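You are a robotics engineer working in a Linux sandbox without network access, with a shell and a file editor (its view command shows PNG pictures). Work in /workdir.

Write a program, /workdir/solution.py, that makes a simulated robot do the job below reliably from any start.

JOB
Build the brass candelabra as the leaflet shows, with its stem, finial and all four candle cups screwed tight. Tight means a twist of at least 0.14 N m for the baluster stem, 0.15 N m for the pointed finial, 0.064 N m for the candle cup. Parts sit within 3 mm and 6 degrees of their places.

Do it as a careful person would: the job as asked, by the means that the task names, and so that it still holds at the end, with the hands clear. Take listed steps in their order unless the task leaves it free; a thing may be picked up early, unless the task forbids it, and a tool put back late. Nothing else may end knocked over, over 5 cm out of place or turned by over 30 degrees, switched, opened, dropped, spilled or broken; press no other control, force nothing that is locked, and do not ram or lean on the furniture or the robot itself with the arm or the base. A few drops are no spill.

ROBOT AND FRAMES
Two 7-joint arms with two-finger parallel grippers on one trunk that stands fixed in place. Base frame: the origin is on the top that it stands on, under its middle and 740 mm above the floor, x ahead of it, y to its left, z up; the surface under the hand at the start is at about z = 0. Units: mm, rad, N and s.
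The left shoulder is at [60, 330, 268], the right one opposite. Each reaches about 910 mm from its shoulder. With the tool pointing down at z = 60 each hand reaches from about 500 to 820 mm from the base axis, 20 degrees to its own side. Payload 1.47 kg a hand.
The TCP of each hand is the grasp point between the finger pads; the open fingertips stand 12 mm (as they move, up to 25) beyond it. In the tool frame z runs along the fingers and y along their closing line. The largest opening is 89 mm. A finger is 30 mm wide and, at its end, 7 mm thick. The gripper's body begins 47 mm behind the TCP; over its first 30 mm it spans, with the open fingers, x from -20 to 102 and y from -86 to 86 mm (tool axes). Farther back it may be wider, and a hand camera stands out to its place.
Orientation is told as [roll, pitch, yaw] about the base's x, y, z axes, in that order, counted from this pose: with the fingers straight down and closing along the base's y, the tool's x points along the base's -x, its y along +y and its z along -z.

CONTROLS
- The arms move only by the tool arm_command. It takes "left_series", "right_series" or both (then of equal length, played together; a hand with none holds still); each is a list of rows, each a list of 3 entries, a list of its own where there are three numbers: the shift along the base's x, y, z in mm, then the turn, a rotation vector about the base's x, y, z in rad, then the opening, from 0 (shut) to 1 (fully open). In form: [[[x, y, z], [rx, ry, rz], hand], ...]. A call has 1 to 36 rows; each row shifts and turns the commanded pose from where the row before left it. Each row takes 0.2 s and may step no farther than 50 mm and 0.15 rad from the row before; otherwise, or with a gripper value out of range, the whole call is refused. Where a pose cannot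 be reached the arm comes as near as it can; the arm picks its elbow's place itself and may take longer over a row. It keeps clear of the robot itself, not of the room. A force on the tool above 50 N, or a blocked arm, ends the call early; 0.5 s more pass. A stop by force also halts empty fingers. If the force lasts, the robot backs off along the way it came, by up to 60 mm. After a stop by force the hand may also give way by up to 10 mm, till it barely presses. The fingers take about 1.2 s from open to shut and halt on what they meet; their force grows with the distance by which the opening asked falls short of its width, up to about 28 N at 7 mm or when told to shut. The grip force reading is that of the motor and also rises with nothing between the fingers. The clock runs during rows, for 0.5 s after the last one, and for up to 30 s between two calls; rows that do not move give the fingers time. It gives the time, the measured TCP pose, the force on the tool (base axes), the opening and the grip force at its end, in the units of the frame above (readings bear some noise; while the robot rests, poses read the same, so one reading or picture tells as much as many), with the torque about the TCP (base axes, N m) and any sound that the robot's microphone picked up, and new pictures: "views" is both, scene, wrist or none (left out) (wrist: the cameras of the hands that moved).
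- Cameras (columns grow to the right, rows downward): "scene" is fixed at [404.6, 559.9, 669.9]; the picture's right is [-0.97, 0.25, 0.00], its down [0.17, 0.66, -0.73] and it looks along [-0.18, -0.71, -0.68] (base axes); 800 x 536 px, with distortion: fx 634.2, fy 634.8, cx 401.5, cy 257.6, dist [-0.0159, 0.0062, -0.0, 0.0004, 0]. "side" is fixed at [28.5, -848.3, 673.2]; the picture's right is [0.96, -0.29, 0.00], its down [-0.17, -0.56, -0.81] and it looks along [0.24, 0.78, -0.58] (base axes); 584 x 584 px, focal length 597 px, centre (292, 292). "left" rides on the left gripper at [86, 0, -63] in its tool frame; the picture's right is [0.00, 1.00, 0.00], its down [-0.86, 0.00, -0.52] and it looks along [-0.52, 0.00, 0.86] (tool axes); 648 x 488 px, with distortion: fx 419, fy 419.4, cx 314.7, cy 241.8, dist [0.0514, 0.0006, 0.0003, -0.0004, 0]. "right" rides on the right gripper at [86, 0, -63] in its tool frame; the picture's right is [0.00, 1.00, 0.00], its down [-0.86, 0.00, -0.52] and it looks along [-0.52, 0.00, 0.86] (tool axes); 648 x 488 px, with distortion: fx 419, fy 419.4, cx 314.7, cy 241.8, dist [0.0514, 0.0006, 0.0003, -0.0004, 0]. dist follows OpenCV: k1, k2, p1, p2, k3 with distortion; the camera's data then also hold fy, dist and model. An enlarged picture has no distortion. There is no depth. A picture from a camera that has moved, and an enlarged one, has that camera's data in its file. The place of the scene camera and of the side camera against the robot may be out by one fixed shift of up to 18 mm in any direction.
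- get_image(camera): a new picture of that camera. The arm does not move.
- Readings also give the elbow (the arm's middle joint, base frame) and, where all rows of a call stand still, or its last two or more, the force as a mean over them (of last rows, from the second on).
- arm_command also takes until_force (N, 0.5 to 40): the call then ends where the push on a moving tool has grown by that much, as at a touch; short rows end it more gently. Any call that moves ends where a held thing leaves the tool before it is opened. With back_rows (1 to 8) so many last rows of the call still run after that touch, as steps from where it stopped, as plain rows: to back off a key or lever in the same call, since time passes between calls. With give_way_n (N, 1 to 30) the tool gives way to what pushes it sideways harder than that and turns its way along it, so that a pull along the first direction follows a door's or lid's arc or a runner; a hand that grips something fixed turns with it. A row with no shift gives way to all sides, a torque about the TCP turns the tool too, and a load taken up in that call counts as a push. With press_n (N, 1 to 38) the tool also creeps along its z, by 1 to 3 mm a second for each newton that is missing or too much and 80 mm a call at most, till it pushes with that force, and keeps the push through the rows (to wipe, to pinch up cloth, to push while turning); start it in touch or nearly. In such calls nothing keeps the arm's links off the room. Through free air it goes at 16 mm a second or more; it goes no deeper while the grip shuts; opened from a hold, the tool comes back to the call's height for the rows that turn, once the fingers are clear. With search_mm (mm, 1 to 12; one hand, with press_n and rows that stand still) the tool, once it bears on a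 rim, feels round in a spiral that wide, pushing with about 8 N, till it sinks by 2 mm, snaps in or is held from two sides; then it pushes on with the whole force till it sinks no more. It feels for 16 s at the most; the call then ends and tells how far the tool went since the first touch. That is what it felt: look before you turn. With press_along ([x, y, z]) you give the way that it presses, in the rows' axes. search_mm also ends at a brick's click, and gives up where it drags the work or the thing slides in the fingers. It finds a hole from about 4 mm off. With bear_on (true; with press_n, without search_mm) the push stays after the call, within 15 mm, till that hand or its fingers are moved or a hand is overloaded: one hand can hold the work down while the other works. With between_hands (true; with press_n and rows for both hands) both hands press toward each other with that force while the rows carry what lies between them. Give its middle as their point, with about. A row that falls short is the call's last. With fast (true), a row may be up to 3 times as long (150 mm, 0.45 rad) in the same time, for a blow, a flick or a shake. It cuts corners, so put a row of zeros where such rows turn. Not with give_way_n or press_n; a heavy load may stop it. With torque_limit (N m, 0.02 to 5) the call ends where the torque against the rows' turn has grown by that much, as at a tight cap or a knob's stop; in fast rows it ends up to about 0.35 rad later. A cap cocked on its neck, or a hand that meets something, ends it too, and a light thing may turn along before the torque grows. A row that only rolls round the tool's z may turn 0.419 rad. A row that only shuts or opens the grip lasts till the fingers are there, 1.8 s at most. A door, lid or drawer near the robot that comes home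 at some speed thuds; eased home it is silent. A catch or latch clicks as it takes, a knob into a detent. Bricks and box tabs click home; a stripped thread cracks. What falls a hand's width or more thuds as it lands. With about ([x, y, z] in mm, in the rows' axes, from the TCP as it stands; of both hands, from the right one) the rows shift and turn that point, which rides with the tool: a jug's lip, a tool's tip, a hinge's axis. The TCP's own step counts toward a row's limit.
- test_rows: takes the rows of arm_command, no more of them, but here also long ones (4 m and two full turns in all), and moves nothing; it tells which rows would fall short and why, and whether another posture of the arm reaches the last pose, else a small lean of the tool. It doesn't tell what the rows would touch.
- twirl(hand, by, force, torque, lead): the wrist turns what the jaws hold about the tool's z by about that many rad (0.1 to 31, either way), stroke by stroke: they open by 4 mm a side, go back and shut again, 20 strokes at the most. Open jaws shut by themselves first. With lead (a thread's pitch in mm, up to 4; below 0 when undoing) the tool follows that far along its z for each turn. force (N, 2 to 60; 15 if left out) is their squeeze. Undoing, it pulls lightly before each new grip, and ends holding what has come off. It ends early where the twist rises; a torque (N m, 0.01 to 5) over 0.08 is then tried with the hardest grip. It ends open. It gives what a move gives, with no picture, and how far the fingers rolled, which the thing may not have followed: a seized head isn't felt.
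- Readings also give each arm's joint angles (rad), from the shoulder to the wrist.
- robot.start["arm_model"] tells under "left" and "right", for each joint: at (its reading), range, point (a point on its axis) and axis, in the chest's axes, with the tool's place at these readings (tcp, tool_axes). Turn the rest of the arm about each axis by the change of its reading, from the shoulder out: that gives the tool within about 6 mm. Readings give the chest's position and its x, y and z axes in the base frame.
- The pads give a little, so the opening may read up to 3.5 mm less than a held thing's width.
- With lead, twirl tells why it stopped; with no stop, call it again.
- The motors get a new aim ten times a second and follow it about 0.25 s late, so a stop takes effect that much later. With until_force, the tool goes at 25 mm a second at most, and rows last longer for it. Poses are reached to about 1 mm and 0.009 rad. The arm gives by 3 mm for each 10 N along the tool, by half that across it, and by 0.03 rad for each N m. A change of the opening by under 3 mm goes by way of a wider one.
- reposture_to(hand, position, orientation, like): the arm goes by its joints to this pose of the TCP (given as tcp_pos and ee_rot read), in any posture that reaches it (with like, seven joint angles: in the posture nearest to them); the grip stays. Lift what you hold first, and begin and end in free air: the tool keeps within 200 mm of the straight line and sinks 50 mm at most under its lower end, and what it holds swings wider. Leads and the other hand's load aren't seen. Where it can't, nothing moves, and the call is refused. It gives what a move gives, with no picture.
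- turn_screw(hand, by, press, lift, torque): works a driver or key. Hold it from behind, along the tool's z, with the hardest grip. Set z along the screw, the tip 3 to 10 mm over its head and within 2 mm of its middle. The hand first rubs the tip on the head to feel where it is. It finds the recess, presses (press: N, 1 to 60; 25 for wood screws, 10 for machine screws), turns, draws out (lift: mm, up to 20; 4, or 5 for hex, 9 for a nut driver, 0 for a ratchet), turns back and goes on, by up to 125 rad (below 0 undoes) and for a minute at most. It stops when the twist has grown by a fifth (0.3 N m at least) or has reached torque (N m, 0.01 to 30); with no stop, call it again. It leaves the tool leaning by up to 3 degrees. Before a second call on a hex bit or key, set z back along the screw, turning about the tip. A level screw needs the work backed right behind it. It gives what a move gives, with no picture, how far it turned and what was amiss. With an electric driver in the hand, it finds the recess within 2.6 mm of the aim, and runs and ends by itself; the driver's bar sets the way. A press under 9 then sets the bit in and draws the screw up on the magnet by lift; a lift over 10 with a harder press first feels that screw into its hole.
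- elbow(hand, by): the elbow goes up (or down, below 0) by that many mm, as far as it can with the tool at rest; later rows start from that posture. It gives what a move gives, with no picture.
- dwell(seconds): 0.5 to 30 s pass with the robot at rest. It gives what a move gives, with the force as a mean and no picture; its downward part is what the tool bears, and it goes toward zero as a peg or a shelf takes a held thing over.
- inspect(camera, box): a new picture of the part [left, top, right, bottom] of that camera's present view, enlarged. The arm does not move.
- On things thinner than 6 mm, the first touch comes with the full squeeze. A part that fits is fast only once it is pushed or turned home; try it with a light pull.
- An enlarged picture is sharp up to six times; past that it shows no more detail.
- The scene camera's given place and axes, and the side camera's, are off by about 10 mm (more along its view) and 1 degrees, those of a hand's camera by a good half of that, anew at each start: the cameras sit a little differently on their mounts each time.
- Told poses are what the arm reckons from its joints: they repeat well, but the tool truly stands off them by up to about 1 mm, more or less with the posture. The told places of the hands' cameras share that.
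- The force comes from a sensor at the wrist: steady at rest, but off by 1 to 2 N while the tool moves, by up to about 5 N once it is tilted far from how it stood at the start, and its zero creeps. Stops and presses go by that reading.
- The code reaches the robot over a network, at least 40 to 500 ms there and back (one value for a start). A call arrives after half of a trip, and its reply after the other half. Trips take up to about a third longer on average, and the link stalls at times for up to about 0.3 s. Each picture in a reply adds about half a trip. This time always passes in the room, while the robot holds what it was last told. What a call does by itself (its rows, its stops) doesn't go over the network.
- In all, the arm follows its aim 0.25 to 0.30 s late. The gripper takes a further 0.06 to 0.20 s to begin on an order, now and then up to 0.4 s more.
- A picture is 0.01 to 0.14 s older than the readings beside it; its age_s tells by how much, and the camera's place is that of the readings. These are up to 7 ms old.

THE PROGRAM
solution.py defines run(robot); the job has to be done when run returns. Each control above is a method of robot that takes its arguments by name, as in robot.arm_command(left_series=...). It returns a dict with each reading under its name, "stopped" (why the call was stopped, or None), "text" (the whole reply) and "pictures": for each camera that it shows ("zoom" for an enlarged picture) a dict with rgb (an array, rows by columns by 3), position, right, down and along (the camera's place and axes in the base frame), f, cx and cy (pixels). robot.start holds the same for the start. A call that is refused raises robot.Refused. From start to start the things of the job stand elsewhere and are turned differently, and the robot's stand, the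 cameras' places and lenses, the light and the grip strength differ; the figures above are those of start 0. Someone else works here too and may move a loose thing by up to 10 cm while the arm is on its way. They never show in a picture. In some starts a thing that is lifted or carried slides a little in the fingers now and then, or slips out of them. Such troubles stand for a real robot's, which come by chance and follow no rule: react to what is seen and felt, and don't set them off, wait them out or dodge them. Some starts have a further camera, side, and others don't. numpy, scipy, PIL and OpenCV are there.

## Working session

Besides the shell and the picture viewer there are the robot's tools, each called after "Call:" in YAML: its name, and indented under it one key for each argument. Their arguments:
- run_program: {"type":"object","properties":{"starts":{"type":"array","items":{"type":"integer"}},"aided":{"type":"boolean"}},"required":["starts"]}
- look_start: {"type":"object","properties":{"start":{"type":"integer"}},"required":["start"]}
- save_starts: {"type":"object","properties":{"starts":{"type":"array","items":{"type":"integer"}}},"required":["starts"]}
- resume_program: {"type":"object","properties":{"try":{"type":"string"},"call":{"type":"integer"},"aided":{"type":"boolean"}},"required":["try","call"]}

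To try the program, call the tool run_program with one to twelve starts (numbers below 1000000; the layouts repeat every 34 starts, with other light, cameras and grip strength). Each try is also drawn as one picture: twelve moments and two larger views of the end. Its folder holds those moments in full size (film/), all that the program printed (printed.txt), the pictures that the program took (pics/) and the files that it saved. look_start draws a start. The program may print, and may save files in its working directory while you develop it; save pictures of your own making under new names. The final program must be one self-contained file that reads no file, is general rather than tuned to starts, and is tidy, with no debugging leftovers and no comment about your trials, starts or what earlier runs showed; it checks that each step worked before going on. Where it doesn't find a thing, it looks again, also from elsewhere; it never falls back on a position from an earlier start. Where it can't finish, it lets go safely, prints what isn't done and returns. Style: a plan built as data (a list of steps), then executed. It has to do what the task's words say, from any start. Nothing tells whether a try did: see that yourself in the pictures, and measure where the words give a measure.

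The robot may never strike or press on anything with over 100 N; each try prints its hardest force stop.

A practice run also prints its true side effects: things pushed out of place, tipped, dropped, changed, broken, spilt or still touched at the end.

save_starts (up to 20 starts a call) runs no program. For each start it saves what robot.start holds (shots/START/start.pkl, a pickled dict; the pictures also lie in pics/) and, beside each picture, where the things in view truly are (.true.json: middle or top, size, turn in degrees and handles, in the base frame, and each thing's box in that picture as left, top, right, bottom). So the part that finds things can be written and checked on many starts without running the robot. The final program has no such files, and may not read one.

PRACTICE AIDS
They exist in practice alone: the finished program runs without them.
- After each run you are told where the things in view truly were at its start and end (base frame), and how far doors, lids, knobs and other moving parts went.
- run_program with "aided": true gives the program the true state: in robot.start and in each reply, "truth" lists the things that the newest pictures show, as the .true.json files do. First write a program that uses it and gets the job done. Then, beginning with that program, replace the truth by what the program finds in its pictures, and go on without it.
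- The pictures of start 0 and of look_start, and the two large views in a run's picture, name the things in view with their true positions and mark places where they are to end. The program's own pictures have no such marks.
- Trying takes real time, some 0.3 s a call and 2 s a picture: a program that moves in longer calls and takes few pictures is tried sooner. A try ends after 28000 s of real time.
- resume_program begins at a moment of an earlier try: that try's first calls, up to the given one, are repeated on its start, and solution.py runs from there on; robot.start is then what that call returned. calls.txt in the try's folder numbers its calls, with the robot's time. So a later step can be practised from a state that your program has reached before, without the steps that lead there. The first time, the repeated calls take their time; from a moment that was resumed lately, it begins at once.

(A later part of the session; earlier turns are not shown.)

View /workdir/runs/017_start78/film.png

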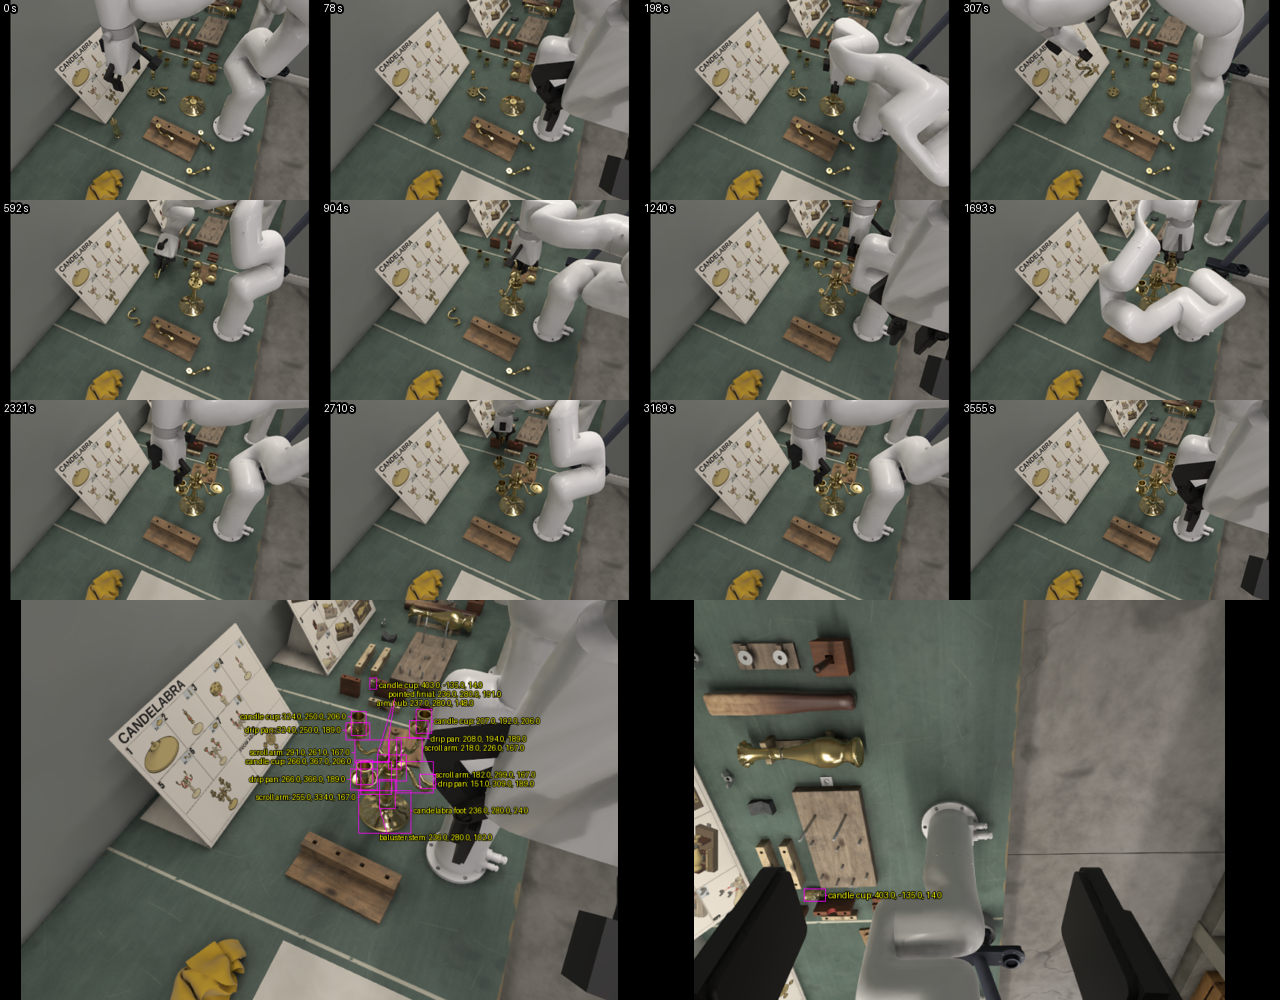

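```bash
cd /workdir && cat src/a_head.py src/h_hand.py src/i_plan.py
```

```text
"""Builds the brass candelabra: finds its parts with the hand cameras, then follows the leaflet."""
import contextlib
import copy
import heapq
import itertools
from collections.abc import Callable
from dataclasses import dataclass

import cv2
import numpy as np
from scipy import ndimage
from scipy.interpolate import CubicSpline
from scipy.optimize import least_squares
from scipy.spatial import cKDTree
from scipy.spatial.transform import Rotation

cv2.setNumThreads(1)

# ---------------------------------------------------------------- poses (mm, rad; 4 x 4 matrices)

X, Y, Z = np.eye(3)
TOOL_DOWN = np.diag([-1.0, 1.0, -1.0])


def pose(position=(0, 0, 0), rotation=np.eye(3)):
    result = np.eye(4)
    result[:3, :3], result[:3, 3] = rotation, position
    return result


def turn(vector):
    return Rotation.from_rotvec(vector).as_matrix()


def rotation_vector(matrix):
    return Rotation.from_matrix(matrix).as_rotvec()


def inverse(frame):
    return pose(-frame[:3, :3].T @ frame[:3, 3], frame[:3, :3].T)


def apply(frame, points):
    return points @ frame[:3, :3].T + frame[:3, 3]


def shifted(frame, shift):
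    return pose(frame[:3, 3] + shift, frame[:3, :3])


def turned(frame, vector, about):
    rotation = turn(vector)
    return pose(about + rotation @ (frame[:3, 3] - about), rotation @ frame[:3, :3])


def tool_down(position, yaw):
    """The tool pointing down, its camera looking towards the bearing `yaw`."""
    return pose(position, turn(yaw * Z) @ TOOL_DOWN)


def unit(vectors):
    return vectors / (np.linalg.norm(vectors, axis=-1, keepdims=True) + 1e-12)


def length(vector):
    return float(np.linalg.norm(vector))


def apart(places, place):
    """Distances on the table, heights left aside."""
    return np.linalg.norm(np.asarray(places)[..., :2] - np.asarray(place)[..., :2], axis=-1)


def bearing(vector):
    return float(np.arctan2(vector[1], vector[0]))


def angle(first, second):
    return float(np.arccos(np.clip(unit(first) @ unit(second), -1, 1)))


def nearest_rotation(matrix):
    u, _, vt = np.linalg.svd(matrix)
    return u @ vt


def grid(*axes):
    return np.stack(np.meshgrid(*axes, indexing="ij"), -1).astype(np.float32)



# ---------------------------------------------------------------- one arm with its gripper and camera

FULL_GAP = 89.0
HEAVY, HEAVY_REACH = "foot", 740  # the part that is near the arm's payload, and how far from the shoulder it is carried


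class Setback(Exception):
    """A step did not work out, and may be tried again."""


class Lost(Setback):
    """Things are not where they were taken to be, and have to be looked for anew."""


def fingertip(gap):
    """How far the fingertips stand beyond the TCP."""
    return np.interp(gap, (0, 30, 48, 56, 70, 89), (25, 24.5, 22.5, 21.5, 18, 12))


def gripper_boxes(gap):
    """Boxes (lowest and highest corners) that hold the gripper, in the tool's frame folded onto y > 0; the fingers come first."""
    pad, tip = gap / 2, fingertip(gap)
    return np.float32([[(-15, pad, tip - 8), (15, pad + 8, tip)], [(-16, pad, tip - 44), (16, pad + 14, tip - 8)],
                       [(-15, pad, -35), (15, pad + 26, tip - 44)], [(-15, 8, -75), (15, 55 + 0.35 * gap, -35)],
                       [(-22, -1, -80), (22, 54, -45)], [(-38, -1, -165), (38, 54, -80)], [(-42, -1, -260), (42, 42, -165)],
                       [(72, -1, -104), (112, 17, -60)], [(36, -1, -130), (80, 16, -88)], [(-58, -1, -125), (-33, 16, -79)]])


def gripper_points(gap, spacing, boxes=slice(None)):
    """Points all through some of the gripper's boxes."""
    points = np.concatenate([grid(*(np.linspace(a, b, int((b - a) / spacing) + 2) for a, b in zip(low, high))).reshape(-1, 3)
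                             for low, high in gripper_boxes(gap)[boxes]])
    return np.concatenate([points, points * [1, -1, 1]])


def lowest_points(tool, gap):
    """The heights of the lowest point of the fingers, as they shut from this gap, and of the rest of the gripper."""
    boxes = gripper_boxes(gap)[:8]
    boxes[0, 1, 2] = fingertip(max(gap - 14, 0))
    heights = tool[2, 3] + (boxes * [tool[2, 0], -abs(tool[2, 1]), tool[2, 2]]).min(1).sum(1)
    return heights[:2].min(), heights[2:].min()


def between(start, end, count):
    """Poses evenly spaced from one pose (left out) to another."""
    shares = np.arange(1, count + 1)[:, None] / count
    frames = np.tile(np.eye(4), (count, 1, 1))
    frames[:, :3, 3] = start[:3, 3] + shares * (end - start)[:3, 3]
    frames[:, :3, :3] = turn(shares * rotation_vector(end[:3, :3] @ start[:3, :3].T)) @ start[:3, :3]
    return frames


def rows_through(frames, step):
    rows = []
    for start, end in itertools.pairwise(frames):
        shift, twist = (end - start)[:3, 3], rotation_vector(end[:3, :3] @ start[:3, :3].T)
        count = int(max(length(shift) / step, length(twist) / 0.14)) + 1
        rows += [(shift / count, twist / count)] * count
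    return rows


class Hand:
    STILL = (np.zeros(3), np.zeros(3))

    def __init__(self, robot, side):
        self.robot, self.side, self.outward = robot, side, 1 if side == "left" else -1
        self.chain, self.lens = Chain(robot.start, side), Lens()
        self.opening, self.parked, self.presents = 1.0, False, False
        self.held, self.hold, self.pinch = None, None, None  # the part in the fingers, its pose in the tool's frame, and where it is held
        self.way_out = []  # the places by which the hand came down
        self.read(robot.start)

    def read(self, reply):
        position, angles, self.force, self.torque, self.gap, self.joints = (
            np.array(reply[f"{self.side}_{name}"], float)
            for name in ("tcp_pos", "ee_rot", "force", "wrist_torque", "finger_gap", "joint angles"))
        self.tool = pose(position, Rotation.from_euler("xyz", angles).as_matrix() @ TOOL_DOWN)
        self.stopped = reply.get("stopped")
        if self.held:
            self.held.frame = self.tool @ self.hold
        trace(self, reply)  # DEV

    def series(self, rows):
        return {f"{self.side}_series": [[shift.tolist(), twist.tolist(), self.opening] for shift, twist in rows]}

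    def command(self, rows, **options):
        """Plays the rows (shift, turn); tells whether they ran to their end."""
        self.parked = False
        for first in range(0, len(rows), 36):
            self.read(self.robot.arm_command(**self.series(rows[first:first + 36]), **options))
            self.check_hold()
            if self.stopped:
                return False
        return True

    def check_hold(self):
        stopped = self.stopped
        if self.held and stopped and "changed by" not in stopped and "torque" not in stopped:
            self.read(self.robot.dwell(seconds=1.2))
            self.stopped = stopped
        if self.held and self.gap < 2.5:
            kind, self.held, self.presents = self.held.kind, None, False
            raise Lost(f"the {kind} has slipped out of the fingers")

    def move(self, *frames, step=45.0, guard=None, settle=0):
        """Goes through the poses in straight lines; with a guard (N), a touch ends the move. Tells whether it arrived."""
        options = {"until_force": guard} if guard else {}
        step = min(step, 25) if self.held and self.held.kind == HEAVY else step
        ran = self.command(rows_through([self.tool, *frames], step) + [self.STILL] * settle, **options)
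        if ran and not self.is_at(frames[-1]):
            ran = self.command(rows_through([self.tool, frames[-1]], 5) + [self.STILL], until_force=guard or 6)
        return ran and self.is_at(frames[-1])

    def go(self, *frames, **options):
        if not self.move(*frames, **options):
            raise Setback(f"the {self.side} hand did not get there ({self.stopped or 'out of reach'})")

    def is_at(self, frame):
        return length((frame - self.tool)[:3, 3]) < 4 and length(rotation_vector(frame[:3, :3] @ self.tool[:3, :3].T)) < 0.04

    def can_move(self, *frames):
        rows = rows_through([self.tool, *frames], 45)
        if len(rows) > 36:
            rows = [((end - start)[:3, 3], rotation_vector(end[:3, :3] @ start[:3, :3].T))
                    for start, end in itertools.pairwise([self.tool, *frames])]
        text = self.robot.test_rows(**self.series(rows))["text"]
        note("test", text[:200])  # DEV
        return "fall short" not in text

    def swing(self, frame, joints):
        """Goes to a pose by the joints; tells whether it arrived."""
        self.parked = False
        angles = Rotation.from_matrix(frame[:3, :3] @ TOOL_DOWN).as_euler("xyz")
        try:
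            self.read(self.robot.reposture_to(hand=self.side, position=frame[:3, 3].tolist(), orientation=angles.tolist(),
                                              like=joints.tolist()))
        except self.robot.Refused as refusal:
            note("refused", refusal)  # DEV
            return False
        self.check_hold()
        return self.is_at(frame)

    def set_gap(self, gap):
        self.opening = float(np.clip(gap / FULL_GAP, 0, 1))
        self.command([self.STILL])

    def let_go(self, gap):
        self.held, self.presents = None, False
        self.set_gap(gap)

    def roll(self, by, step=0.41, axis=None, lift=None, **options):
        """Rolls the tool about its z or another axis, rising by `lift` first."""
        axis, count = self.tool[:3, 2] if axis is None else axis, int(abs(by) / step) + 1
        rise = [] if lift is None else [(lift * Z, np.zeros(3))]
        return self.command(rise + [(np.zeros(3), axis * by / count)] * count + [self.STILL], **options)

    def roll_room(self, way):
        """How far the last joint can roll the tool about its z (way 1) or back (way -1)."""
        _, _, axes = self.chain.forward(self.joints[None])
        way *= np.sign(axes[0, 6] @ self.tool[:3, 2])
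        return float(self.chain.limits[1, 6] - way * self.joints[6])

    def view(self, point=None, radius=None):
        """A picture of the hand's camera, enlarged round a point if one is given."""
        if point is None:
            return View(self.robot.get_image(camera=self.side)["pictures"][self.side], self.lens, self.tool[:3, 3])
        whole = self.robot.start["pictures"][self.side]
        local, size = apply(inverse(self.tool @ CAMERA_ON_TOOL @ self.lens.mount), point), np.array(whole["rgb"].shape[1::-1])
        middle = local[:2] / max(local[2], 1) * whole["f"] + (whole["cx"], whole["cy"])
        half = size / 2 * np.clip(2 * radius * whole["f"] / max(local[2], 1) / size[1], 1 / 6, 1)
        middle = np.clip(middle, half, size - half)
        box = np.round([*(middle - half), *(middle + half)]).astype(int).tolist()
        return View(self.robot.inspect(camera=self.side, box=box)["pictures"]["zoom"], self.lens, self.tool[:3, 3])

    def surface(self, spacing, boxes=slice(None)):
        return apply(self.tool, gripper_points(float(self.gap), spacing, boxes))


# ---------------------------------------------------------------- planning grasps and routes

SAFE_HEIGHT = 330.0
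WALLS = np.array([700, 790])  # how far ahead and to the sides the links may go; the room beyond has not been looked at
STEPS_ROUND = np.arange(24) * np.pi / 12


@dataclass(frozen=True)
class Pinch:
    """Where the pads may close on a part: across the axis through a point, the fingertips reaching `depth` past it."""
    point: tuple
    width: float
    depth: float
    cost: float = 0.0
    use: str = "fit"  # "pass" serves to hand the part over or to move it, "move" only to move it
    spare: float = 1.0  # how much of the depth may be given up to keep the fingers off the table
    axis: tuple = (0, 0, 1)
    closing: tuple = None  # the line along which the pads close, unless the part is round there
    play: float = 0.0  # how far that line may be turned about the axis
    offset: tuple = (0, 0, 0)  # from the point to the middle of the pads
    aside: float = 0.0  # how far below the middle of leaning pads the point lies

    def from_above(self):
        return tool_down(self.point + (fingertip(self.width) - self.depth) * Z, 0)


FLANKS, SLOPE, COLLAR = (0, 1, 0), (0.68, 0, -0.73), (ARM_REACH, 0, 44.5)
PINCHES = {
    "foot": [Pinch((0, 0, 42), 7.6, 6.5), Pinch((0, 0, 43), 7.6, 4, 2, aside=9)],
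    "stem": [Pinch((0, 0, 104), 26, 26), Pinch((0, 0, 42), 29.6, 9, 3), Pinch((0, 0, 44), 29.6, 6, 1, "move", aside=5)],
    "hub": [Pinch((0, 0, 9), 55.8, 5), Pinch((0, 0, 12), 55.8, 5, 2, aside=7)],
    "finial": [Pinch((0, 0, 41), 23.6, 10, spare=4), Pinch((0, 0, 41), 23.6, 6, 1), Pinch((0, 0, 41), 23.6, 5, 1, "move", aside=7)],
    "pan": [Pinch((0, 0, 9), 47.5, 7), Pinch((0, 0, 9), 47.5, 3.5, 2), Pinch((0, 0, 9), 47.5, 4, 3, aside=7),
            Pinch((0, 0, 6), 47.5, 2, 3, "pass")],
    "cup": [Pinch((0, 0, 33), 28, 13), Pinch((0, 0, 30), 27, 8, 1, spare=2), Pinch((0, 0, 30), 27, 6, 1, "move", aside=5),
            Pinch((0, 0, 22), 27, 5, 2, "move", aside=-5)],
    "arm": [Pinch((12.5, 0, 27), 11, 5.5, closing=FLANKS), Pinch((24, 0, 26), 8.6, 7.5, 3, closing=FLANKS),
            Pinch((21, 0, 28.5), 8.6, 3.5, 2, "move", closing=FLANKS),
            Pinch((0, 0, 7), 8, 3.5, 0, "pass", 3, closing=(1, 0, 0), offset=(0, 0, -12)),
            Pinch(COLLAR, 20, 7, 1.5, "pass", 4, closing=(1, 0, 0), play=0.8),
            Pinch(COLLAR, 20, 7, 2, "pass", 4, closing=(1, 0, 0), play=0.8, aside=8),
            Pinch((32, 0, 18), 9, 5, 2, "move", 2.5, axis=SLOPE), Pinch((32, 0, 18), 9, 3.5, 3, "move", 2, axis=SLOPE, aside=10),
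            Pinch((0, 0, 16), 31.8, 3.5, 3, "move", 3.2, axis=FLANKS, closing=(0, 0, 1), offset=(-8, 0, 0))],
}
RACK_PLATE = 6.0  # what a part lies on may be so high without showing on the map


@dataclass(frozen=True, eq=False)
class Grasp:
    tool: np.ndarray  # the tool's pose in the part's frame
    pinch: Pinch
    cost: float = 0.0

    @property
    def gap(self):
        """The opening with which the fingers come and go."""
        return self.pinch.width + (11 if self.pinch.width < 15 else 14)


def box_distances(frame, gap, points):
    """The distance of each point from the fingers (first row) and from the rest of the gripper; negative within."""
    local = np.float32(apply(inverse(frame), points))
    local[:, 1] = np.abs(local[:, 1])
    boxes = gripper_boxes(gap)[:, :, None]
    distances = np.maximum(boxes[:, 0] - local, local - boxes[:, 1]).max(2)
    return np.array([distances[:2].min(0), distances[2:].min(0)])


def backed_off(tool, by):
    return shifted(tool, -by * tool[:3, 2])


def excess_depth(tool, gap, floor=0.0):
    """How far a tool has to back off for its fingers to stay clear of the floor."""
    return max(0, floor + 1.2 - lowest_points(tool, gap)[0]) / max(-tool[2, 2], 0.1)


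def grasps_of(part):
    """Every grasp on a part in which only the pads meet it; on a part that lies, one of them comes straight from above."""
    grasps, up, lies, skin = [], part.frame[2, :3], np.sin(part.tilt) > 0.3, part.skin
    for pinch in PINCHES[part.kind]:
        axis = unit(np.array(pinch.axis, float))
        first = np.array(pinch.closing, float) if pinch.closing else unit(np.cross(axis, up)) if lies else Y
        tipped = np.arctan2(np.cross(axis, up) @ first, axis @ up) if lies else 0.0
        floor = np.clip(skin[apart(skin, apply(part.frame, np.array(pinch.point))) < 30, 2].min() - 1, 0, RACK_PLATE)
        sides = [side for side in STEPS_ROUND if not pinch.closing or abs(np.sin(side)) < np.sin(pinch.play + 0.01)]
        for side, lean in itertools.product(sides, STEPS_ROUND):
            closing = turn(axis * side) @ first
            along = turn(closing * (lean + tipped * (1 if closing @ first > 0 else -1))) @ -axis
            if along @ up > -0.45:
                continue
            across = np.cross(closing, along)
            tcp = (pinch.point - along * (fingertip(pinch.width) - pinch.depth)
                   + across * (across @ pinch.offset + pinch.aside * np.sign(across @ up)))
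            grasp = Grasp(pose(tcp, np.c_[across, closing, along]), pinch)
            back = excess_depth(part.frame @ grasp.tool, grasp.gap, floor)
            hides_peg = part.kind == "arm" and pinch.use == "fit" and across @ X > 0
            grasp = Grasp(backed_off(grasp.tool, back), pinch, pinch.cost + 0.4 * back + 1.2 * hides_peg)
            if back < pinch.spare and box_distances(grasp.tool, grasp.gap, part.shape.skin).min() > 1.5:
                grasps.append(grasp)
    return grasps


def only(condition):
    """A cost that rules out whatever does not meet the condition."""
    return np.where(condition, 0.0, np.inf)


def lean_of(tools):
    return np.arccos(np.clip(-tools[..., 2, 2], -1, 1))


def lean_cost(tools):
    """An upright tool is best; of a leaning one, the camera should be on top."""
    return 1.5 * lean_of(tools) + 1.5 * lean_of(tools) ** 2 + 2 * np.maximum(0, -tools[..., 2, 0])


@dataclass
class Goal:
    """Where a part is to go: any of some poses, each with a cost."""
    frames: list
    rate: Callable  # gives for a grasp what each of the tool's poses there costs besides
    costs: np.ndarray = 0.0
    depth: float = 0.0  # how far the part goes down over a stud or into a hole
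    lean_weight: float = 0.6

    def tool_costs(self, grasp):
        ends = np.array(self.frames) @ grasp.tool
        return self.costs + self.rate(grasp, ends) + self.lean_weight * lean_cost(ends)


@dataclass
class Route:
    """The way down to a tool pose: from a gate in free air, by a pose to look from."""
    hand: Hand
    gate: np.ndarray
    hover: np.ndarray
    end: np.ndarray
    joints: np.ndarray  # at the gate
    cost: float
    goal: np.ndarray = None  # the part's pose at the end


@dataclass
class Transfer:
    part: Part
    grasp: Grasp
    fetch: Route
    bring: Route
    cost: float


def guarded_axes(hand):
    """Upright axes that the robot keeps an arm away from (place, lowest and highest point): its posts and its other shoulder.

    With each, the room needed by the balls of the forearm and the wrist, by the gripper and by the camera.
    """
    posts = [(place, 0, 268, [108] * 6 + [135, 0, 0]) if place[1] else (place, 0, 330, [90] * 7 + [0, 0]) for place in POSTS]
    return posts + [((135, -330 * hand.outward), 268, 560, [105] * 7 + [116, 90])]


class Planner:
    """Rates tool poses and routes among the ground and some solids (sets of points)."""

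    def __init__(self, ground, solids, dead_ends, misses, reach):
        self.dead_ends, self.misses, self.reach = dead_ends, misses, reach
        ring = np.c_[np.cos(STEPS_ROUND), np.sin(STEPS_ROUND)]
        self.posts = cKDTree(np.concatenate([np.insert(place + radius * ring, 2, z, 1) for place, radius in POSTS.items()
                                             for z in range(10, 330, 12)]))
        self.hard = cKDTree(np.concatenate(solids + [[-1e3 * X]]))
        self.soft = cKDTree(ground.points)
        self.room = cKDTree(np.concatenate(solids + [ground.points]))

    def crowding(self, frame, gap, load=None, needed=(1.0, 5.0)):
        """The cost of having the gripper (with the points of a load) at a pose; infinite where it would hit a part or the table."""
        fingers, body = lowest_points(frame, gap)
        if fingers < 0.6 or body < 12:
            return np.inf
        cost = 0.0
        for tree, hit in ((self.hard, np.inf), (self.posts, np.inf), (self.soft, 2.5)):
            near = tree.data[tree.query_ball_point(apply(frame, np.array([15, 0, -100])), 175)]
            if len(near):
                margins = box_distances(frame, gap, near) - np.array(needed)[:, None]
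                worst = margins.min()
                cost += 2 * max(0, 1 - max(worst, 0) / 8) ** 2 + (hit * (0.5 + np.sum(margins < -1) / 8) if worst < 0 else 0)
            if load is not None and tree is not self.posts and tree.query(apply(frame, load), distance_upper_bound=5)[0].min() < 5:
                cost += 2.5 * hit
        return cost

    def misgivings(self, tool):
        """The cost of a grasp for being like those that have failed."""
        return sum(1 + 2.5 * (abs(tool[:3, 1] @ miss[:3, 1]) > 0.9) for miss in self.misses if length((tool - miss)[:3, 3]) < 20)

    def posture_costs(self, hand, joints):
        """The cost of each posture: its strain, and how near the links come to the table, the things on it and the robot."""
        links = hand.chain.links(joints)
        room = np.minimum(self.room.query(links[:, :-2], distance_upper_bound=100)[0], links[:, :-2, 2]).min(1)
        cost = hand.chain.strain(joints) + only(room > 58) + np.maximum(0, 85 - room) / 10
        spare = (WALLS - np.abs(links[..., :2])).min((1, 2))
        cost += only(spare > 0) + np.maximum(0, 60 - spare) / 20
        for place, low, high, needed in guarded_axes(hand):
            heights = links[:, 3:, 2]
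            spare = (np.hypot(apart(links[:, 3:], place), heights - np.clip(heights, low, high)) - needed).min(1)
            cost += only(spare > 0) + np.maximum(0, 18 - spare) / 6
        return cost + only((cost < 50) & (apart(links[:, -2], hand.chain.shoulder) < self.reach))

    def postures(self, hand, frames):
        """The best posture for each tool pose, and its cost."""
        frames = np.array(frames)
        joints, reached = hand.chain.solve_anew(frames)
        costs = np.full(reached.shape, np.inf)
        if reached.any():
            costs[reached] = self.posture_costs(hand, joints[reached])
        best, costs = joints[np.arange(len(frames)), costs.argmin(1)], costs.min(1)
        for side, end in self.dead_ends:
            near = (np.linalg.norm((frames - end)[:, :3, 3], axis=1) < 40) & (side == hand.side)
            costs += near * 1.0 + only(~near | ((frames * end)[:, :3, :3].sum((1, 2)) < 1 + 2 * np.cos(0.32)))
        return best, costs

    def follow(self, hand, start, end, joints, gap, load=None):
        """The posture after a straight move and the move's worst cost."""
        frames = between(start, end, int(max(length((end - start)[:3, 3]) / 30, angle(start[:3, 0], end[:3, 0]) / 0.3)) + 1)
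        postures = []
        for frame in frames:
            solved, reached = hand.chain.solve(frame[None], joints[None], steps=8)
            if not reached[0] or np.abs(solved[0] - joints).max() > 0.8:
                return joints, np.inf
            joints = solved[0]
            postures.append(joints)
        return joints, self.posture_costs(hand, np.array(postures)).max() + max(self.crowding(frame, gap, load) for frame in frames)

    def route(self, hand, end, joints, gap, backs, load=None):
        """The first clear way out from a tool pose, backing off by one of the given shifts and then rising; or None."""
        for back in backs:
            hover = shifted(end, back)
            at_hover, cost = self.follow(hand, end, hover, joints, gap)
            if np.isinf(cost) or np.isinf(self.crowding(hover, gap, load)):
                continue
            rise, inward = max(SAFE_HEIGHT - hover[2, 3], 1), unit((hand.chain.shoulder - hover[:3, 3]) * [1, 1, 0])
            for shift in (rise * Z, rise * Z - 0.5 * rise * end[:3, 2] * [1, 1, 0], rise * Z + 0.5 * rise * inward, rise * Z - 0.5 * rise * inward):
                at_gate, more = self.follow(hand, hover, shifted(hover, shift), at_hover, gap, load)
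                if more < cost + 4:
                    return Route(hand, shifted(hover, shift), hover, end, at_gate, max(cost, more))
        return None

    def bring(self, hand, part, grasp, goal):
        """The cheapest route that brings a part, held with this grasp, down onto the goal; or None."""
        ends, load = np.array(goal.frames) @ grasp.tool, apply(inverse(grasp.tool), part.shape.skin[:150])
        (joints, strains), extras = self.postures(hand, ends), goal.tool_costs(grasp)
        best, tries = None, 0
        for i in np.argsort(strains + extras):
            if np.isinf(strains[i] + extras[i]) or tries > 5 or (best and strains[i] + extras[i] > best.cost - 0.5):
                break
            crowding = self.crowding(ends[i], grasp.gap)
            if np.isfinite(crowding):
                tries += 1
                route = self.route(hand, ends[i], joints[i], grasp.gap, [(goal.depth + up) * Z for up in (55, 85, 30)], load)
                if route:
                    route.cost, route.goal = max(route.cost, strains[i] + crowding) + extras[i], goal.frames[i]
                    best = route if not best or route.cost < best.cost else best
        return best

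    def transfer(self, hands, part, goal, onward=None):
        """The cheapest way to take a part to a goal, or None; onward is the planner for the way from the pick on."""
        picks = []
        for grasp in grasps_of(part):
            tool, at_goal = part.frame @ grasp.tool, goal.tool_costs(grasp).min()
            picks.append((grasp.cost + lean_cost(tool) + self.misgivings(tool) + at_goal, at_goal, grasp))
        picks = sorted((pick for pick in picks if np.isfinite(pick[0])), key=lambda pick: pick[0])
        queue, best, order = [], None, itertools.count()
        for _ in range(40):
            while picks and (not queue or picks[0][0] < queue[0][0]):
                batch, picks = picks[:48], picks[48:]
                batch = [(cost + self.crowding(part.frame @ grasp.tool, grasp.gap), at_goal, grasp) for cost, at_goal, grasp in batch]
                batch = [pick for pick in batch if np.isfinite(pick[0])]
                for hand in hands if batch else ():
                    postures = self.postures(hand, [part.frame @ grasp.tool for _, _, grasp in batch])
                    for (cost, at_goal, grasp), joints, strain in zip(batch, *postures):
                        if np.isfinite(strain):
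                            heapq.heappush(queue, (cost + strain, next(order), strain, at_goal, hand, grasp, joints))
            if not queue or (best and queue[0][0] > best.cost - 1):
                break
            cost, _, strain, at_goal, hand, grasp, joints = heapq.heappop(queue)
            end, load = part.frame @ grasp.tool, apply(inverse(grasp.tool), part.shape.skin[:150])
            fetch = self.route(hand, end, joints, grasp.gap, [-back * end[:3, 2] for back in (130, 190, 80)], load)
            bring = fetch and (onward or self).bring(hand, part, grasp, goal)
            if bring:
                cost += 0.5 * max(0, fetch.cost - strain) + bring.cost - at_goal
                best = Transfer(part, grasp, fetch, bring, cost) if not best or cost < best.cost else best
            if fetch and part.kind != "arm" and not (bring and part.kind == "hub"):
                queue = sorted(entry for entry in queue if entry[4] is not hand or entry[5].pinch is not grasp.pinch
                               or np.abs(entry[5].tool[2, :3] - grasp.tool[2, :3]).max() > 0.01)
        return best
```

```bash
cd /workdir && cat src/j_bench.py
```

```text
# ---------------------------------------------------------------- the bench: what lies where, and getting about

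STATIONS = (((230, 120), (480, 120), (500, 400), (300, 430)),
            ((250, 0), (420, 30), (560, 280), (420, 520), (230, 560), (280, 250)))
FOUND = 0.15  # the share of a part's edges that have to be seen where it is taken to be


class Bench:
    """The two hands, and what they have found on the table."""

    def __init__(self, robot):
        self.robot, self.hands = robot, [Hand(robot, "left"), Hand(robot, "right")]
        self.parts, self.ground, self.site = [], None, None
        self.dead_ends, self.misses = [], []  # tool poses that a hand could not get to, and those of grasps that failed
        self.surveys, self.stale = 0, True

    def loose(self, kind=None):
        return [part for part in self.parts if not part.mounted and kind in (None, part.kind)]

    def mounted(self, kind=None):
        return [part for part in self.parts if part.mounted and kind in (None, part.kind)]

    def other(self, hand):
        return self.hands[hand is self.hands[0]]

    def planner(self, without=None, grippers=()):
        solids = [part.skin for part in self.parts if part is not without] + list(grippers)
        return Planner(self.ground, solids, self.dead_ends, self.misses, HEAVY_REACH if without and without.kind == HEAVY else np.inf)

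    def giver(self, spacing=5, boxes=slice(None)):
        """The points of a gripper that holds a part out, if there is one."""
        return [hand.surface(spacing, boxes) for hand in self.hands if hand.presents]

    def rise(self, hand):
        """Takes the hand up into free air, the way it came."""
        places = hand.way_out or [np.r_[hand.tool[:2, 3], SAFE_HEIGHT - 15]]
        frames, hand.way_out = [pose(place, hand.tool[:3, :3]) for place in places if place[2] > hand.tool[2, 3] + 3], []
        if frames:
            hand.move(*frames)

    def over(self, hand, heading, reach, height):
        return tool_down(hand.chain.shoulder * [1, 1, 0] + turn(heading * Z) @ X * reach + height * Z, heading + np.pi)

    def park(self, hand):
        if not hand.parked:
            self.rise(hand)
            hand.parked = self.swing(hand, self.over(hand, 1.6 * hand.outward, 360, 560)) or bool(hand.stopped)

    def swing(self, hand, frame, joints=None):
        """Goes through free air to a pose, by a higher way where the direct one is not clear; tells whether it arrived."""
        joints = hand.chain.posture(frame) if joints is None else joints
        if self.swing_is_clear(hand, joints) and hand.swing(frame, joints):
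            return True
        for position in (hand.tool[:3, 3], frame[:3, 3]):
            high = self.over(hand, bearing(position - hand.chain.shoulder), 400, 450)
            if not hand.swing(high, hand.chain.posture(high)) and hand.can_move(high):
                hand.move(high)
        return hand.swing(frame, joints) or (hand.tool[2, 3] > 400 and hand.can_move(frame) and hand.move(frame))

    def swing_is_clear(self, hand, joints):
        if self.ground is None:
            return True
        frames = hand.chain.forward(np.linspace(hand.joints, joints, 14)[1:-1])[0]
        planner, load = self.planner(hand.held), apply(hand.hold, hand.held.shape.skin[:150]) if hand.held else None
        return all(planner.crowding(frame, float(hand.gap), load) < 0.5 for frame in frames)

    def travel(self, hand, frame, joints=None):
        if not self.other(hand).presents:
            self.park(self.other(hand))
        self.rise(hand)
        return self.swing(hand, frame, joints)

    def enter(self, route):
        """Goes to a route's gate and on to its hover; tells whether the arm can get to its end."""
        hand = route.hand
        if not self.travel(hand, route.gate, route.joints) or not hand.can_move(route.hover, route.end):
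            self.dead_ends.append((hand.side, route.end))
            return False
        hand.way_out = [route.hover[:3, 3], route.gate[:3, 3]]
        hand.go(route.hover, settle=1)
        return True

    def make_room(self):
        """Brings the hands up, the left one to its own side."""
        for hand in self.hands:
            hand.move(shifted(hand.tool, max(350 - hand.tool[2, 3], 0) * Z))
        self.hands[0].move(tool_down((400, max(250, self.hands[0].tool[1, 3]), 350), 0))

    def orbit(self, hand, place, slant=np.pi / 4):
        """Four pictures from above a place, a quarter turn apart."""
        if not self.travel(hand, tool_down((*place, SAFE_HEIGHT - 10), bearing(place - hand.chain.shoulder[:2]) + slant)):
            return []
        way, views = 1 if hand.roll_room(1) > hand.roll_room(-1) else -1, []
        for by in (0, 1, 1, 1):
            hand.roll(way * by * np.pi / 2)
            views.append(hand.view())
        return views

    def survey(self, stations):
        views = []
        for hand in sorted(self.hands, key=lambda hand: hand.parked):
            hand.set_gap(FULL_GAP)
            own = []
            for x, y in stations:
                own += self.orbit(hand, np.array([x, y * hand.outward]), np.pi / 4 + 0.25 * (self.surveys % 3 == 2))
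            if hand.lens.beside_fingers is None:
                learn_table_tint(hand.lens, own)
                calibrate(hand.lens, own)
            views += own
        self.surveys += 1
        return views

    def take_stock(self):
        """Finds every part that is not yet on the candelabra, and what else stands on the table."""
        views, mounted = [], self.mounted()
        wanted = {kind: count - len(self.mounted(kind)) for kind, count in COUNTS.items()}
        for stations in STATIONS:
            views += self.survey(stations)
            if mounted:
                self.find_candelabra(views)
            self.parts = mounted + find_parts(views, wanted, mounted)
            if len(self.parts) == sum(COUNTS.values()):
                break
        self.ground, self.stale = Ground(views, self.parts), False
        keep(self, views)  # DEV

    def find_candelabra(self, views):
        """Follows the candelabra, should it have been pushed or turned."""
        foot = self.mounted("foot")[0]
        seen = self.refit(foot, views_of(foot, views), (3, 3, 1, 0.1, 0.1, 0.1), play=0.6)
        seen = seen if seen.support > FOUND else next(iter(find_parts(views, {"foot": 1})), foot)
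        self.move_candelabra((seen.frame - foot.frame)[:3, 3] * [1, 1, 0])
        marks = self.mounted("arm") or self.mounted("hub")

        def seen_turned(by):
            fits = []
            for part in marks[:2]:
                guess = Part(part.kind, turned(part.frame, by * Z, foot.centre))
                fits.append(fit(part.shape, guess.frame, views_of(guess, views)[:4], (2, 2, 1, 0.1, 0.1, 2), reach=(4, 2), play=0.6))
            more = np.mean([rotation_vector(frame[:3, :3] @ part.frame[:3, :3].T)[2] for (frame, _), part in zip(fits, marks)])
            return sum(support for _, support in fits) - 0.02 * abs(by), more

        if marks:
            self.move_candelabra(by=max(map(seen_turned, np.arange(-10, 11) * 0.075))[1])

    def move_candelabra(self, shift=np.zeros(3), by=0.0):
        centre = self.mounted("foot")[0].centre
        for part in self.mounted():
            part.frame = shifted(turned(part.frame, by * Z, centre), shift)
        self.site = (centre + shift)[:2]

    def shot(self, hand, point, radius):
        """An enlarged picture, with what the hands put in its way."""
        view = hand.view(point, radius)
        view.screens = np.concatenate([hand.surface(1.5, slice(2))] + self.giver(1.5, slice(4)))
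        view.load = apply(hand.held.frame, hand.held.shape.points) if hand.held else np.zeros((0, 3))
        return view

    def look(self, hand, point, radius):
        """Two enlarged pictures of a place, from either side of a roll of the tool; the last from where the hand stands."""
        home, planner = hand.tool, self.planner(hand.held, self.giver())
        load = apply(hand.hold, hand.held.shape.skin[:150]) if hand.held else None
        for by in sorted((1.55, -1.55, 0.9, -0.9), key=lambda by: (-abs(by), -hand.roll_room(np.sign(by)))):
            sweep = [home @ pose(rotation=turn(Z * by * share)) for share in (0.25, 0.5, 0.75, 1)]
            sight = apply(inverse(sweep[-1] @ CAMERA_ON_TOOL), point)
            if (hand.roll_room(np.sign(by)) > abs(by) + 0.1 and (np.abs(sight[:2]) < sight[2] * np.array([0.6, 0.45])).all()
                    and max(planner.crowding(frame, float(hand.gap), load) for frame in sweep) < 2 and hand.can_move(sweep[-1])):
                hand.roll(by)
                first = self.shot(hand, point, radius)
                hand.roll(-by)
                break
        else:
            hand.move(shifted(home, 50 * Z), settle=1)
            first = self.shot(hand, point, radius)
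            hand.move(home, settle=1)
        return [first, self.shot(hand, point, radius)]

    def refit(self, part, views, slack, **options):
        """The part as the views show it, with an eye to what hides it."""
        near = [apply(other.frame, other.shape.points) for other in self.parts
                if all(other is not hand.held for hand in self.hands) and other is not part and length(other.centre - part.centre) < 130]
        screened = [copy.copy(view) for view in views]
        for view in screened:
            view.screens = np.concatenate([view.screens, view.load, *near])
        seen = best_fit(part.kind, part.frame, screened, slack, **options)
        record(part, seen, screened)  # DEV
        return seen

    def locate(self, hand, part):
        """Looks closely at a loose part and corrects its pose."""
        upright = part.kind != "arm" and part.tilt < 0.1 and not self.other(hand).presents
        views = self.look(hand, part.centre, 0.55 * part.shape.span + 14)
        slack = (4, 4, 2, 0.1, 0.1, 10) if upright else (4, 4, 3, 5, 5, 5)
        seen = self.refit(part, views, slack, reach=(8, 4, 2, 1))
        if seen.support < 2.3 * FOUND and part.kind == "pan" and part.centre[2] < 10:
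            overturned = best_fit("pan", part.frame @ pose(10 * Z, turn(np.pi * X)), views, slack, reach=(8, 4, 2, 1))
            if overturned.support > max(seen.support, FOUND):
                part.frame = overturned.frame
                raise Setback("the pan lies the other way up")
        if seen.support < FOUND:
            raise Lost(f"the {part.kind} is no longer where it was")
        rest = min((0, PEG_TOP), key=lambda z: abs(z - seen.frame[2, 3]))
        part.frame = shifted(seen.frame, (rest - seen.frame[2, 3]) * Z) if upright and abs(rest - seen.frame[2, 3]) < 3 else seen.frame
```

```bash
cd /workdir && cat src/k_handle.py
```

```text
# ---------------------------------------------------------------- picking up, carrying and setting down

MEETING_POINT = np.array([370.0, 0.0, 335.0])
CLEAR_OF_SITE = 190.0
GIVE = np.array([0.15, 0.15, 0.3])  # mm for each N


def spun(frame):
    """A pose in every turn about its own z."""
    return [frame @ pose(rotation=turn(Z * by)) for by in STEPS_ROUND]


def upended(frame, axis, own=Z):
    """The rotation of a pose, tipped the shortest way till its z, or another line of its own, lies along the axis."""
    line = frame[:3, :3] @ own
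    return turn(unit(np.cross(line, axis)) * angle(line, axis)) @ frame[:3, :3]


def cramped(places):
    """The cost of working over places, for their nearness to the robot."""
    return sum(5 * ramp((220 if post[1] else 205) - apart(places, post), 0, 50) for post in POSTS)


def slid(part, pivot, axes, view):
    """A held part as one view shows it. That tells little of distances, so a slide counts the less, the less it is a fall."""
    slack = (0.5 + 2 * abs(axes[2, 0]), 0.3, 3, 0.7, 2, 1)

    def seen_from(guess, reach=(4, 2, 1)):
        return Part(part.kind, *fit(part.shape, guess, [view], slack, axes, reach, play=0.2))

    def likelihood(guess):
        shift = guess.centre - part.centre
        return guess.support / (1 + 0.07 * max(0, shift[2]) + 0.04 * length(shift[:2]))

    seen = seen_from(part.frame)
    if seen.support > 2.3 * FOUND:
        return seen
    slides = itertools.product((-8, -4, 0, 4, 8), (-10, -5, 0, 5, 10, 15, 20), (-0.45, -0.3, -0.15, 0, 0.15, 0.3, 0.45))
    rough = [seen_from(shifted(turned(part.frame, by * axes[:, 1], pivot), axes @ (x, 0, z)), (4,)) for x, z, by in slides]
    other = max((seen_from(guess.frame) for guess in sorted(rough, key=likelihood)[-16:]), key=likelihood)
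    return other if likelihood(other) > 1.25 * likelihood(seen) else seen


class Handler(Bench):
    """Moves loose parts about."""

    def pick(self, transfer):
        """Takes a part up; tells whether that could be done as planned."""
        part, grasp, hand = transfer.part, transfer.grasp, transfer.fetch.hand
        note("PICK", describe(transfer))  # DEV
        hand.opening = grasp.gap / FULL_GAP
        if not self.enter(transfer.fetch):
            return False
        planned = part.frame
        self.locate(hand, part)
        end = (part.frame if part.kind == "arm" else pose(part.frame[:3, 3], upended(planned, part.frame[:3, 2]))) @ grasp.tool
        back = excess_depth(end, grasp.gap)
        if back > 2 or np.isinf(self.planner(part, self.giver()).crowding(backed_off(end, back), grasp.gap - 2)):
            note("TOO NEAR", back)  # DEV
            return False
        self.grip(hand, part, backed_off(end, back), grasp.pinch)
        giver = self.other(hand)
        if giver.presents:
            giver.let_go(giver.pinch.width + 9)
            giver.go(backed_off(giver.tool, 80), step=20)
            giver.way_out = []
        hand.go(shifted(hand.tool, 20 * Z), step=5)
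        return True

    def grip(self, hand, part, end, pinch):
        """Goes the last of the way to a grasp, or till the fingertips touch just short of it, and shuts the fingers on the part."""
        near, rest = hand.move(backed_off(end, 35), guard=8, settle=1), hand.force
        arrived = near and (hand.move(end, step=6, guard=7) or hand.move(end, step=2, guard=7))
        if not hand.is_at(end):
            self.misses.append(end)
            raise Setback(f"the hand met something on its way to the {part.kind}")
        pressing = max(0, (rest - hand.force) @ end[:3, 2])
        if arrived and pressing < 2.5:
            hand.move(end, settle=1)
        else:
            note("TOUCH", pressing, (end - hand.tool)[:3, 3])  # DEV
            hand.command([(-(0.7 + GIVE[2] * pressing) * end[:3, 2], np.zeros(3)), Hand.STILL])
        hand.set_gap(0)
        if not (max(2.5, pinch.width - 4.5) < hand.gap < pinch.width + (3 if pinch.use == "fit" else 4.5)):
            self.misses.append(end)
            note("GAP", hand.gap)  # DEV
            hand.set_gap(max(hand.gap, pinch.width) + 12)
            raise Setback(f"the fingers did not shut on the {part.kind}")
        off = apply(inverse(end), hand.tool[:3, 3]) * [1, 0, 1]
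        hand.held, hand.hold, hand.pinch = part, shifted(inverse(end) @ part.frame, -off), pinch

    def check_grasp(self, hand):
        """Looks how the part sits in the fingers, where it may have slid or turned."""
        part, axes = hand.held, hand.tool[:3, :3]
        view = self.shot(hand, part.centre - 8 * Z, 0.5 * part.shape.span + 22)
        seen = slid(part, apply(part.frame, np.array(hand.pinch.point, float)), axes, view)
        record(part, seen, [view], "hold", axes)  # DEV
        moved = (seen.skin - part.skin) @ axes * [1, 1, 0.6]
        if seen.support > FOUND and np.linalg.norm(moved, axis=1).max() > (3 if part.kind == "arm" else 2):
            hand.hold, part.frame = inverse(hand.tool) @ seen.frame, seen.frame

    def grasp_of(self, hand):
        return Grasp(inverse(hand.hold), hand.pinch)

    def carry(self, hand, goal):
        """Brings the part in the hand to the hover over the goal; gives the route."""
        for _ in range(5):
            route = self.planner(hand.held).bring(hand, hand.held, self.grasp_of(hand), goal)
            if not route:
                break
            note("BRING", describe(route))  # DEV
            if self.enter(route):
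                self.check_grasp(hand)
                return route
        raise Setback(f"there is no way to bring the {hand.held.kind} there")

    def rests(self, part):
        """The rotations in which a part may be set down, each with a cost; last of all, as it hangs from an upright tool."""
        rests = [(np.eye(3), 0)]
        if part.kind == "arm":
            rests += [(upended(np.eye(4), Z, unit(side * Y + 0.14 * Z)), 3) for side in (1, -1)]
        elif part.tilt > 0.3:
            rests += [(upended(part.frame, X) if part.kind == "cup" and part.tilt > 2.2 else part.frame[:3, :3], 8)]
        return rests + [(TOOL_DOWN @ hand.hold[:3, :3], 15) for hand in self.hands if hand.held is part]

    def free_spots(self, part):
        """Flat, open places away from the site and from where a part is, with room at its top for a leaning hand if it lies."""
        places, radius = self.ground.places[::5, ::5].reshape(-1, 2), part.shape.skin[:, :2].std(0).max() * 1.7
        others = cKDTree(np.concatenate([other.skin[:, :2] for other in self.parts if other is not part] + [[(-1e3, 0)]]))
        space, room = others.query(places)[0] - radius, self.ground.at(self.ground.room, places) - radius
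        costs = (cramped(places) + cramped(places - [30, 0]) + 2 * ramp(60 - space, 0, 45) + ramp(35 - room, 0, 25)
                 + 3 * ramp(170 - self.ground.at(self.ground.elbow_room, places), 0, 80) + apart(places, part.centre) / 1000
                 + 2 * ramp(CLEAR_OF_SITE + radius + 15 - apart(places, self.site), 0, 40) + 2 * ramp(places[:, 0], 480, 560)
                 + sum(0.8 * ramp(apart(places, hand.chain.shoulder), 580, 680) for hand in self.hands)
                 + sum(2 * (apart(places, miss[:3, 3]) < 70) for miss in self.misses) + (apart(places, part.centre) < 60))
        costs[(space < 15) | (room < 8) | (apart(places, self.site) < CLEAR_OF_SITE - 25 + radius)] = 100
        spots, frames, frame_costs = [], [], []
        for hand in [hand for hand in self.hands if hand.held is part] or self.hands:
            left = costs + 100 * (apart(places, hand.chain.shoulder) > 700)
            for _ in range(3):
                spots.append(left.argmin())
                left[apart(places, places[spots[-1]]) < 120] = 1000
        for spot, (rotation, extra) in itertools.product(set(spots), self.rests(part)):
            lowest = (part.shape.points @ rotation[2]).min()
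            resting = pose(-np.r_[(rotation @ part.shape.middle)[:2], lowest - 1.5 * (extra > 0)], rotation)
            for frame in spun(pose((*places[spot], 0)))[::2]:
                beyond = apply(frame @ resting, np.outer((70, 110, 150), Z))[:, :2]
                tight = ramp(60 - np.minimum(others.query(beyond)[0], self.ground.at(self.ground.room, beyond)), 0, 60).sum()
                frames.append(frame @ resting)
                frame_costs.append(costs[spot] + extra + tight * (extra > 4))
        may_topple = np.array([part.kind == "arm" and frame[2, 2] > 0.99 for frame in frames])
        return Goal(frames, lambda grasp, tools: only(lean_of(tools) < 1.1) + 3 * may_topple * (grasp.pinch.closing != FLANKS),
                    np.array(frame_costs))

    def lower_and_release(self, hand, frame):
        """Sets the part in the hand down on the table, in this pose."""
        part = hand.held
        end = frame @ inverse(hand.hold)
        hand.go(shifted(end, 25 * Z), settle=1)
        hand.move(shifted(end, 5 * Z), step=4, guard=6)
        for _ in range(3):
            hand.move(shifted(end, -5 * Z), step=1.5, guard=4)
            if hand.tool[2, 3] < end[2, 3] + 2.5:
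                break
        hand.let_go(hand.pinch.width + 12)
        part.frame = shifted(part.frame, -part.skin[:, 2].min() * Z)
        self.rise(hand)

    def set_down(self, hand):
        goal = self.free_spots(hand.held)
        try:
            frame = self.carry(hand, goal).goal
        except Setback:
            self.misses += goal.frames[::12]
            raise
        self.lower_and_release(hand, frame)

    def troubles(self, part):
        """How often things have gone wrong with a part where it is."""
        return sum(apart(miss[:3, 3], part.centre) < part.shape.span / 2 + 5 for miss in self.misses)

    def plan_and_pick(self, part, goal, hands=None):
        """Picks a part up so that it can be brought to the goal; gives the hand, or None."""
        for _ in range(5):
            transfer = self.planner(part, self.giver()).transfer(hands or self.hands, part, goal, self.planner(part))
            if not transfer:
                break
            if self.pick(transfer):
                return transfer.fetch.hand
        return None

    def set_aside(self, part):
        """Moves a part to a free spot; tells whether that was possible."""
        hand = self.plan_and_pick(part, self.free_spots(part)) if self.troubles(part) < 4 else None
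        if hand:
            self.set_down(hand)
        return hand is not None

    def meeting(self, giver, part):
        """Where a hand holds a part out for the other one: an arm upright, by its peg or collar, or an overturned pan from below."""
        takers = [apply(pinch.from_above(), gripper_points(20, 8)) for pinch in PINCHES["arm"][:2]]

        def rate(grasp, tools):
            if giver.held is part:
                cost = 0
            elif grasp.pinch.use != "pass":
                cost = np.inf
            elif part.kind == "arm":
                deep, shallow = (all(box_distances(grasp.tool, grasp.pinch.width, points).min(1) > (4, 6.5)) for points in takers)
                cost = only(shallow) + 2 * (not deep)
            else:
                cost = only(grasp.tool[2, 2] > 0.5)
            return cost + only((tools[:, 1, 2] * giver.outward < -0.55) & (lean_of(tools) < 2.15))

        held_out = pose(MEETING_POINT, turn(X * giver.outward * np.pi / 3 * (part.kind == "pan")))
        return Goal([frame @ pose(-part.shape.middle) for frame in spun(held_out)], rate, depth=-30, lean_weight=0.1)

    def hand_over(self, giver, goal):
        """Passes the part in a hand to the other hand; gives that one."""
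        giver.go(self.carry(giver, self.meeting(giver, giver.held)).goal @ inverse(giver.hold), settle=1)
        giver.presents = True
        if not self.plan_and_pick(giver.held, goal, [self.other(giver)]):
            raise Setback("the other hand cannot take the part over")
        return self.other(giver)

    def neighbours(self, part, within):
        """The loose parts within a distance of this one, the nearest first."""
        tree = cKDTree(part.skin)
        gaps = [(tree.query(other.skin)[0].min(), other) for other in self.loose() if other is not part and other.kind != "foot"]
        return [other for gap, other in sorted(gaps, key=lambda entry: entry[0]) if gap < within]

    def uncover(self, part):
        """Sets aside what leans on a part."""
        for other in self.neighbours(part, 5):
            if other.tilt > max(part.tilt, 0.1) or other.skin[:, 2].min() > part.skin[:, 2].min() + 4:
                self.set_aside(other)

    def ways(self, part, goal):
        """The first moves by which a part may get to the goal, cheapest first: their costs, what follows, and the transfers."""
        planner, ways = self.planner(part), []
        if transfer := planner.transfer(self.hands, part, goal):
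            ways.append((transfer.cost, "fit", transfer))
        if not ways or ways[0][0] > 6:
            if transfer := planner.transfer(self.hands, part, self.free_spots(part)):
                ways.append((transfer.cost + (4 if part.kind == "arm" else 3), "set down", transfer))
            for giver in self.hands if part.kind == "arm" or (part.kind == "pan" and part.tilt > 2) else ():
                if transfer := planner.transfer([giver], part, self.meeting(giver, part)):
                    at_meeting = self.planner(part, [apply(transfer.bring.end, gripper_points(transfer.grasp.pinch.width, 5))])
                    if onward := at_meeting.transfer([self.other(giver)], Part(part.kind, transfer.bring.goal), goal, planner):
                        extra = -8 if part.kind == "pan" else -1 if part.tilt > 0.6 else 4
                        ways.append((transfer.cost + onward.cost + extra, "hand over", transfer))
        return sorted(ways, key=lambda way: way[0])

    def take(self, part, goal):
        """Gets a part into a hand, by a grasp that suits the goal; gives the hand."""
        self.uncover(part)
        relays = 0
        for _ in range(14):
            ways = [way for way in self.ways(part, goal) if relays < 3 or way[1] != "set down"]
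            if (not ways or ways[0][0] > 16) and any(self.set_aside(other) for other in self.neighbours(part, 40)):
                continue
            if not ways:
                break
            _, sequel, transfer = ways[0]
            hand = transfer.fetch.hand
            if self.pick(transfer):
                if sequel != "set down":
                    return hand if sequel == "fit" else self.hand_over(hand, goal)
                self.set_down(hand)
                relays += 1
        self.misses.append(pose(part.centre))
        raise Setback(f"there is no way to take the {part.kind} there")
```

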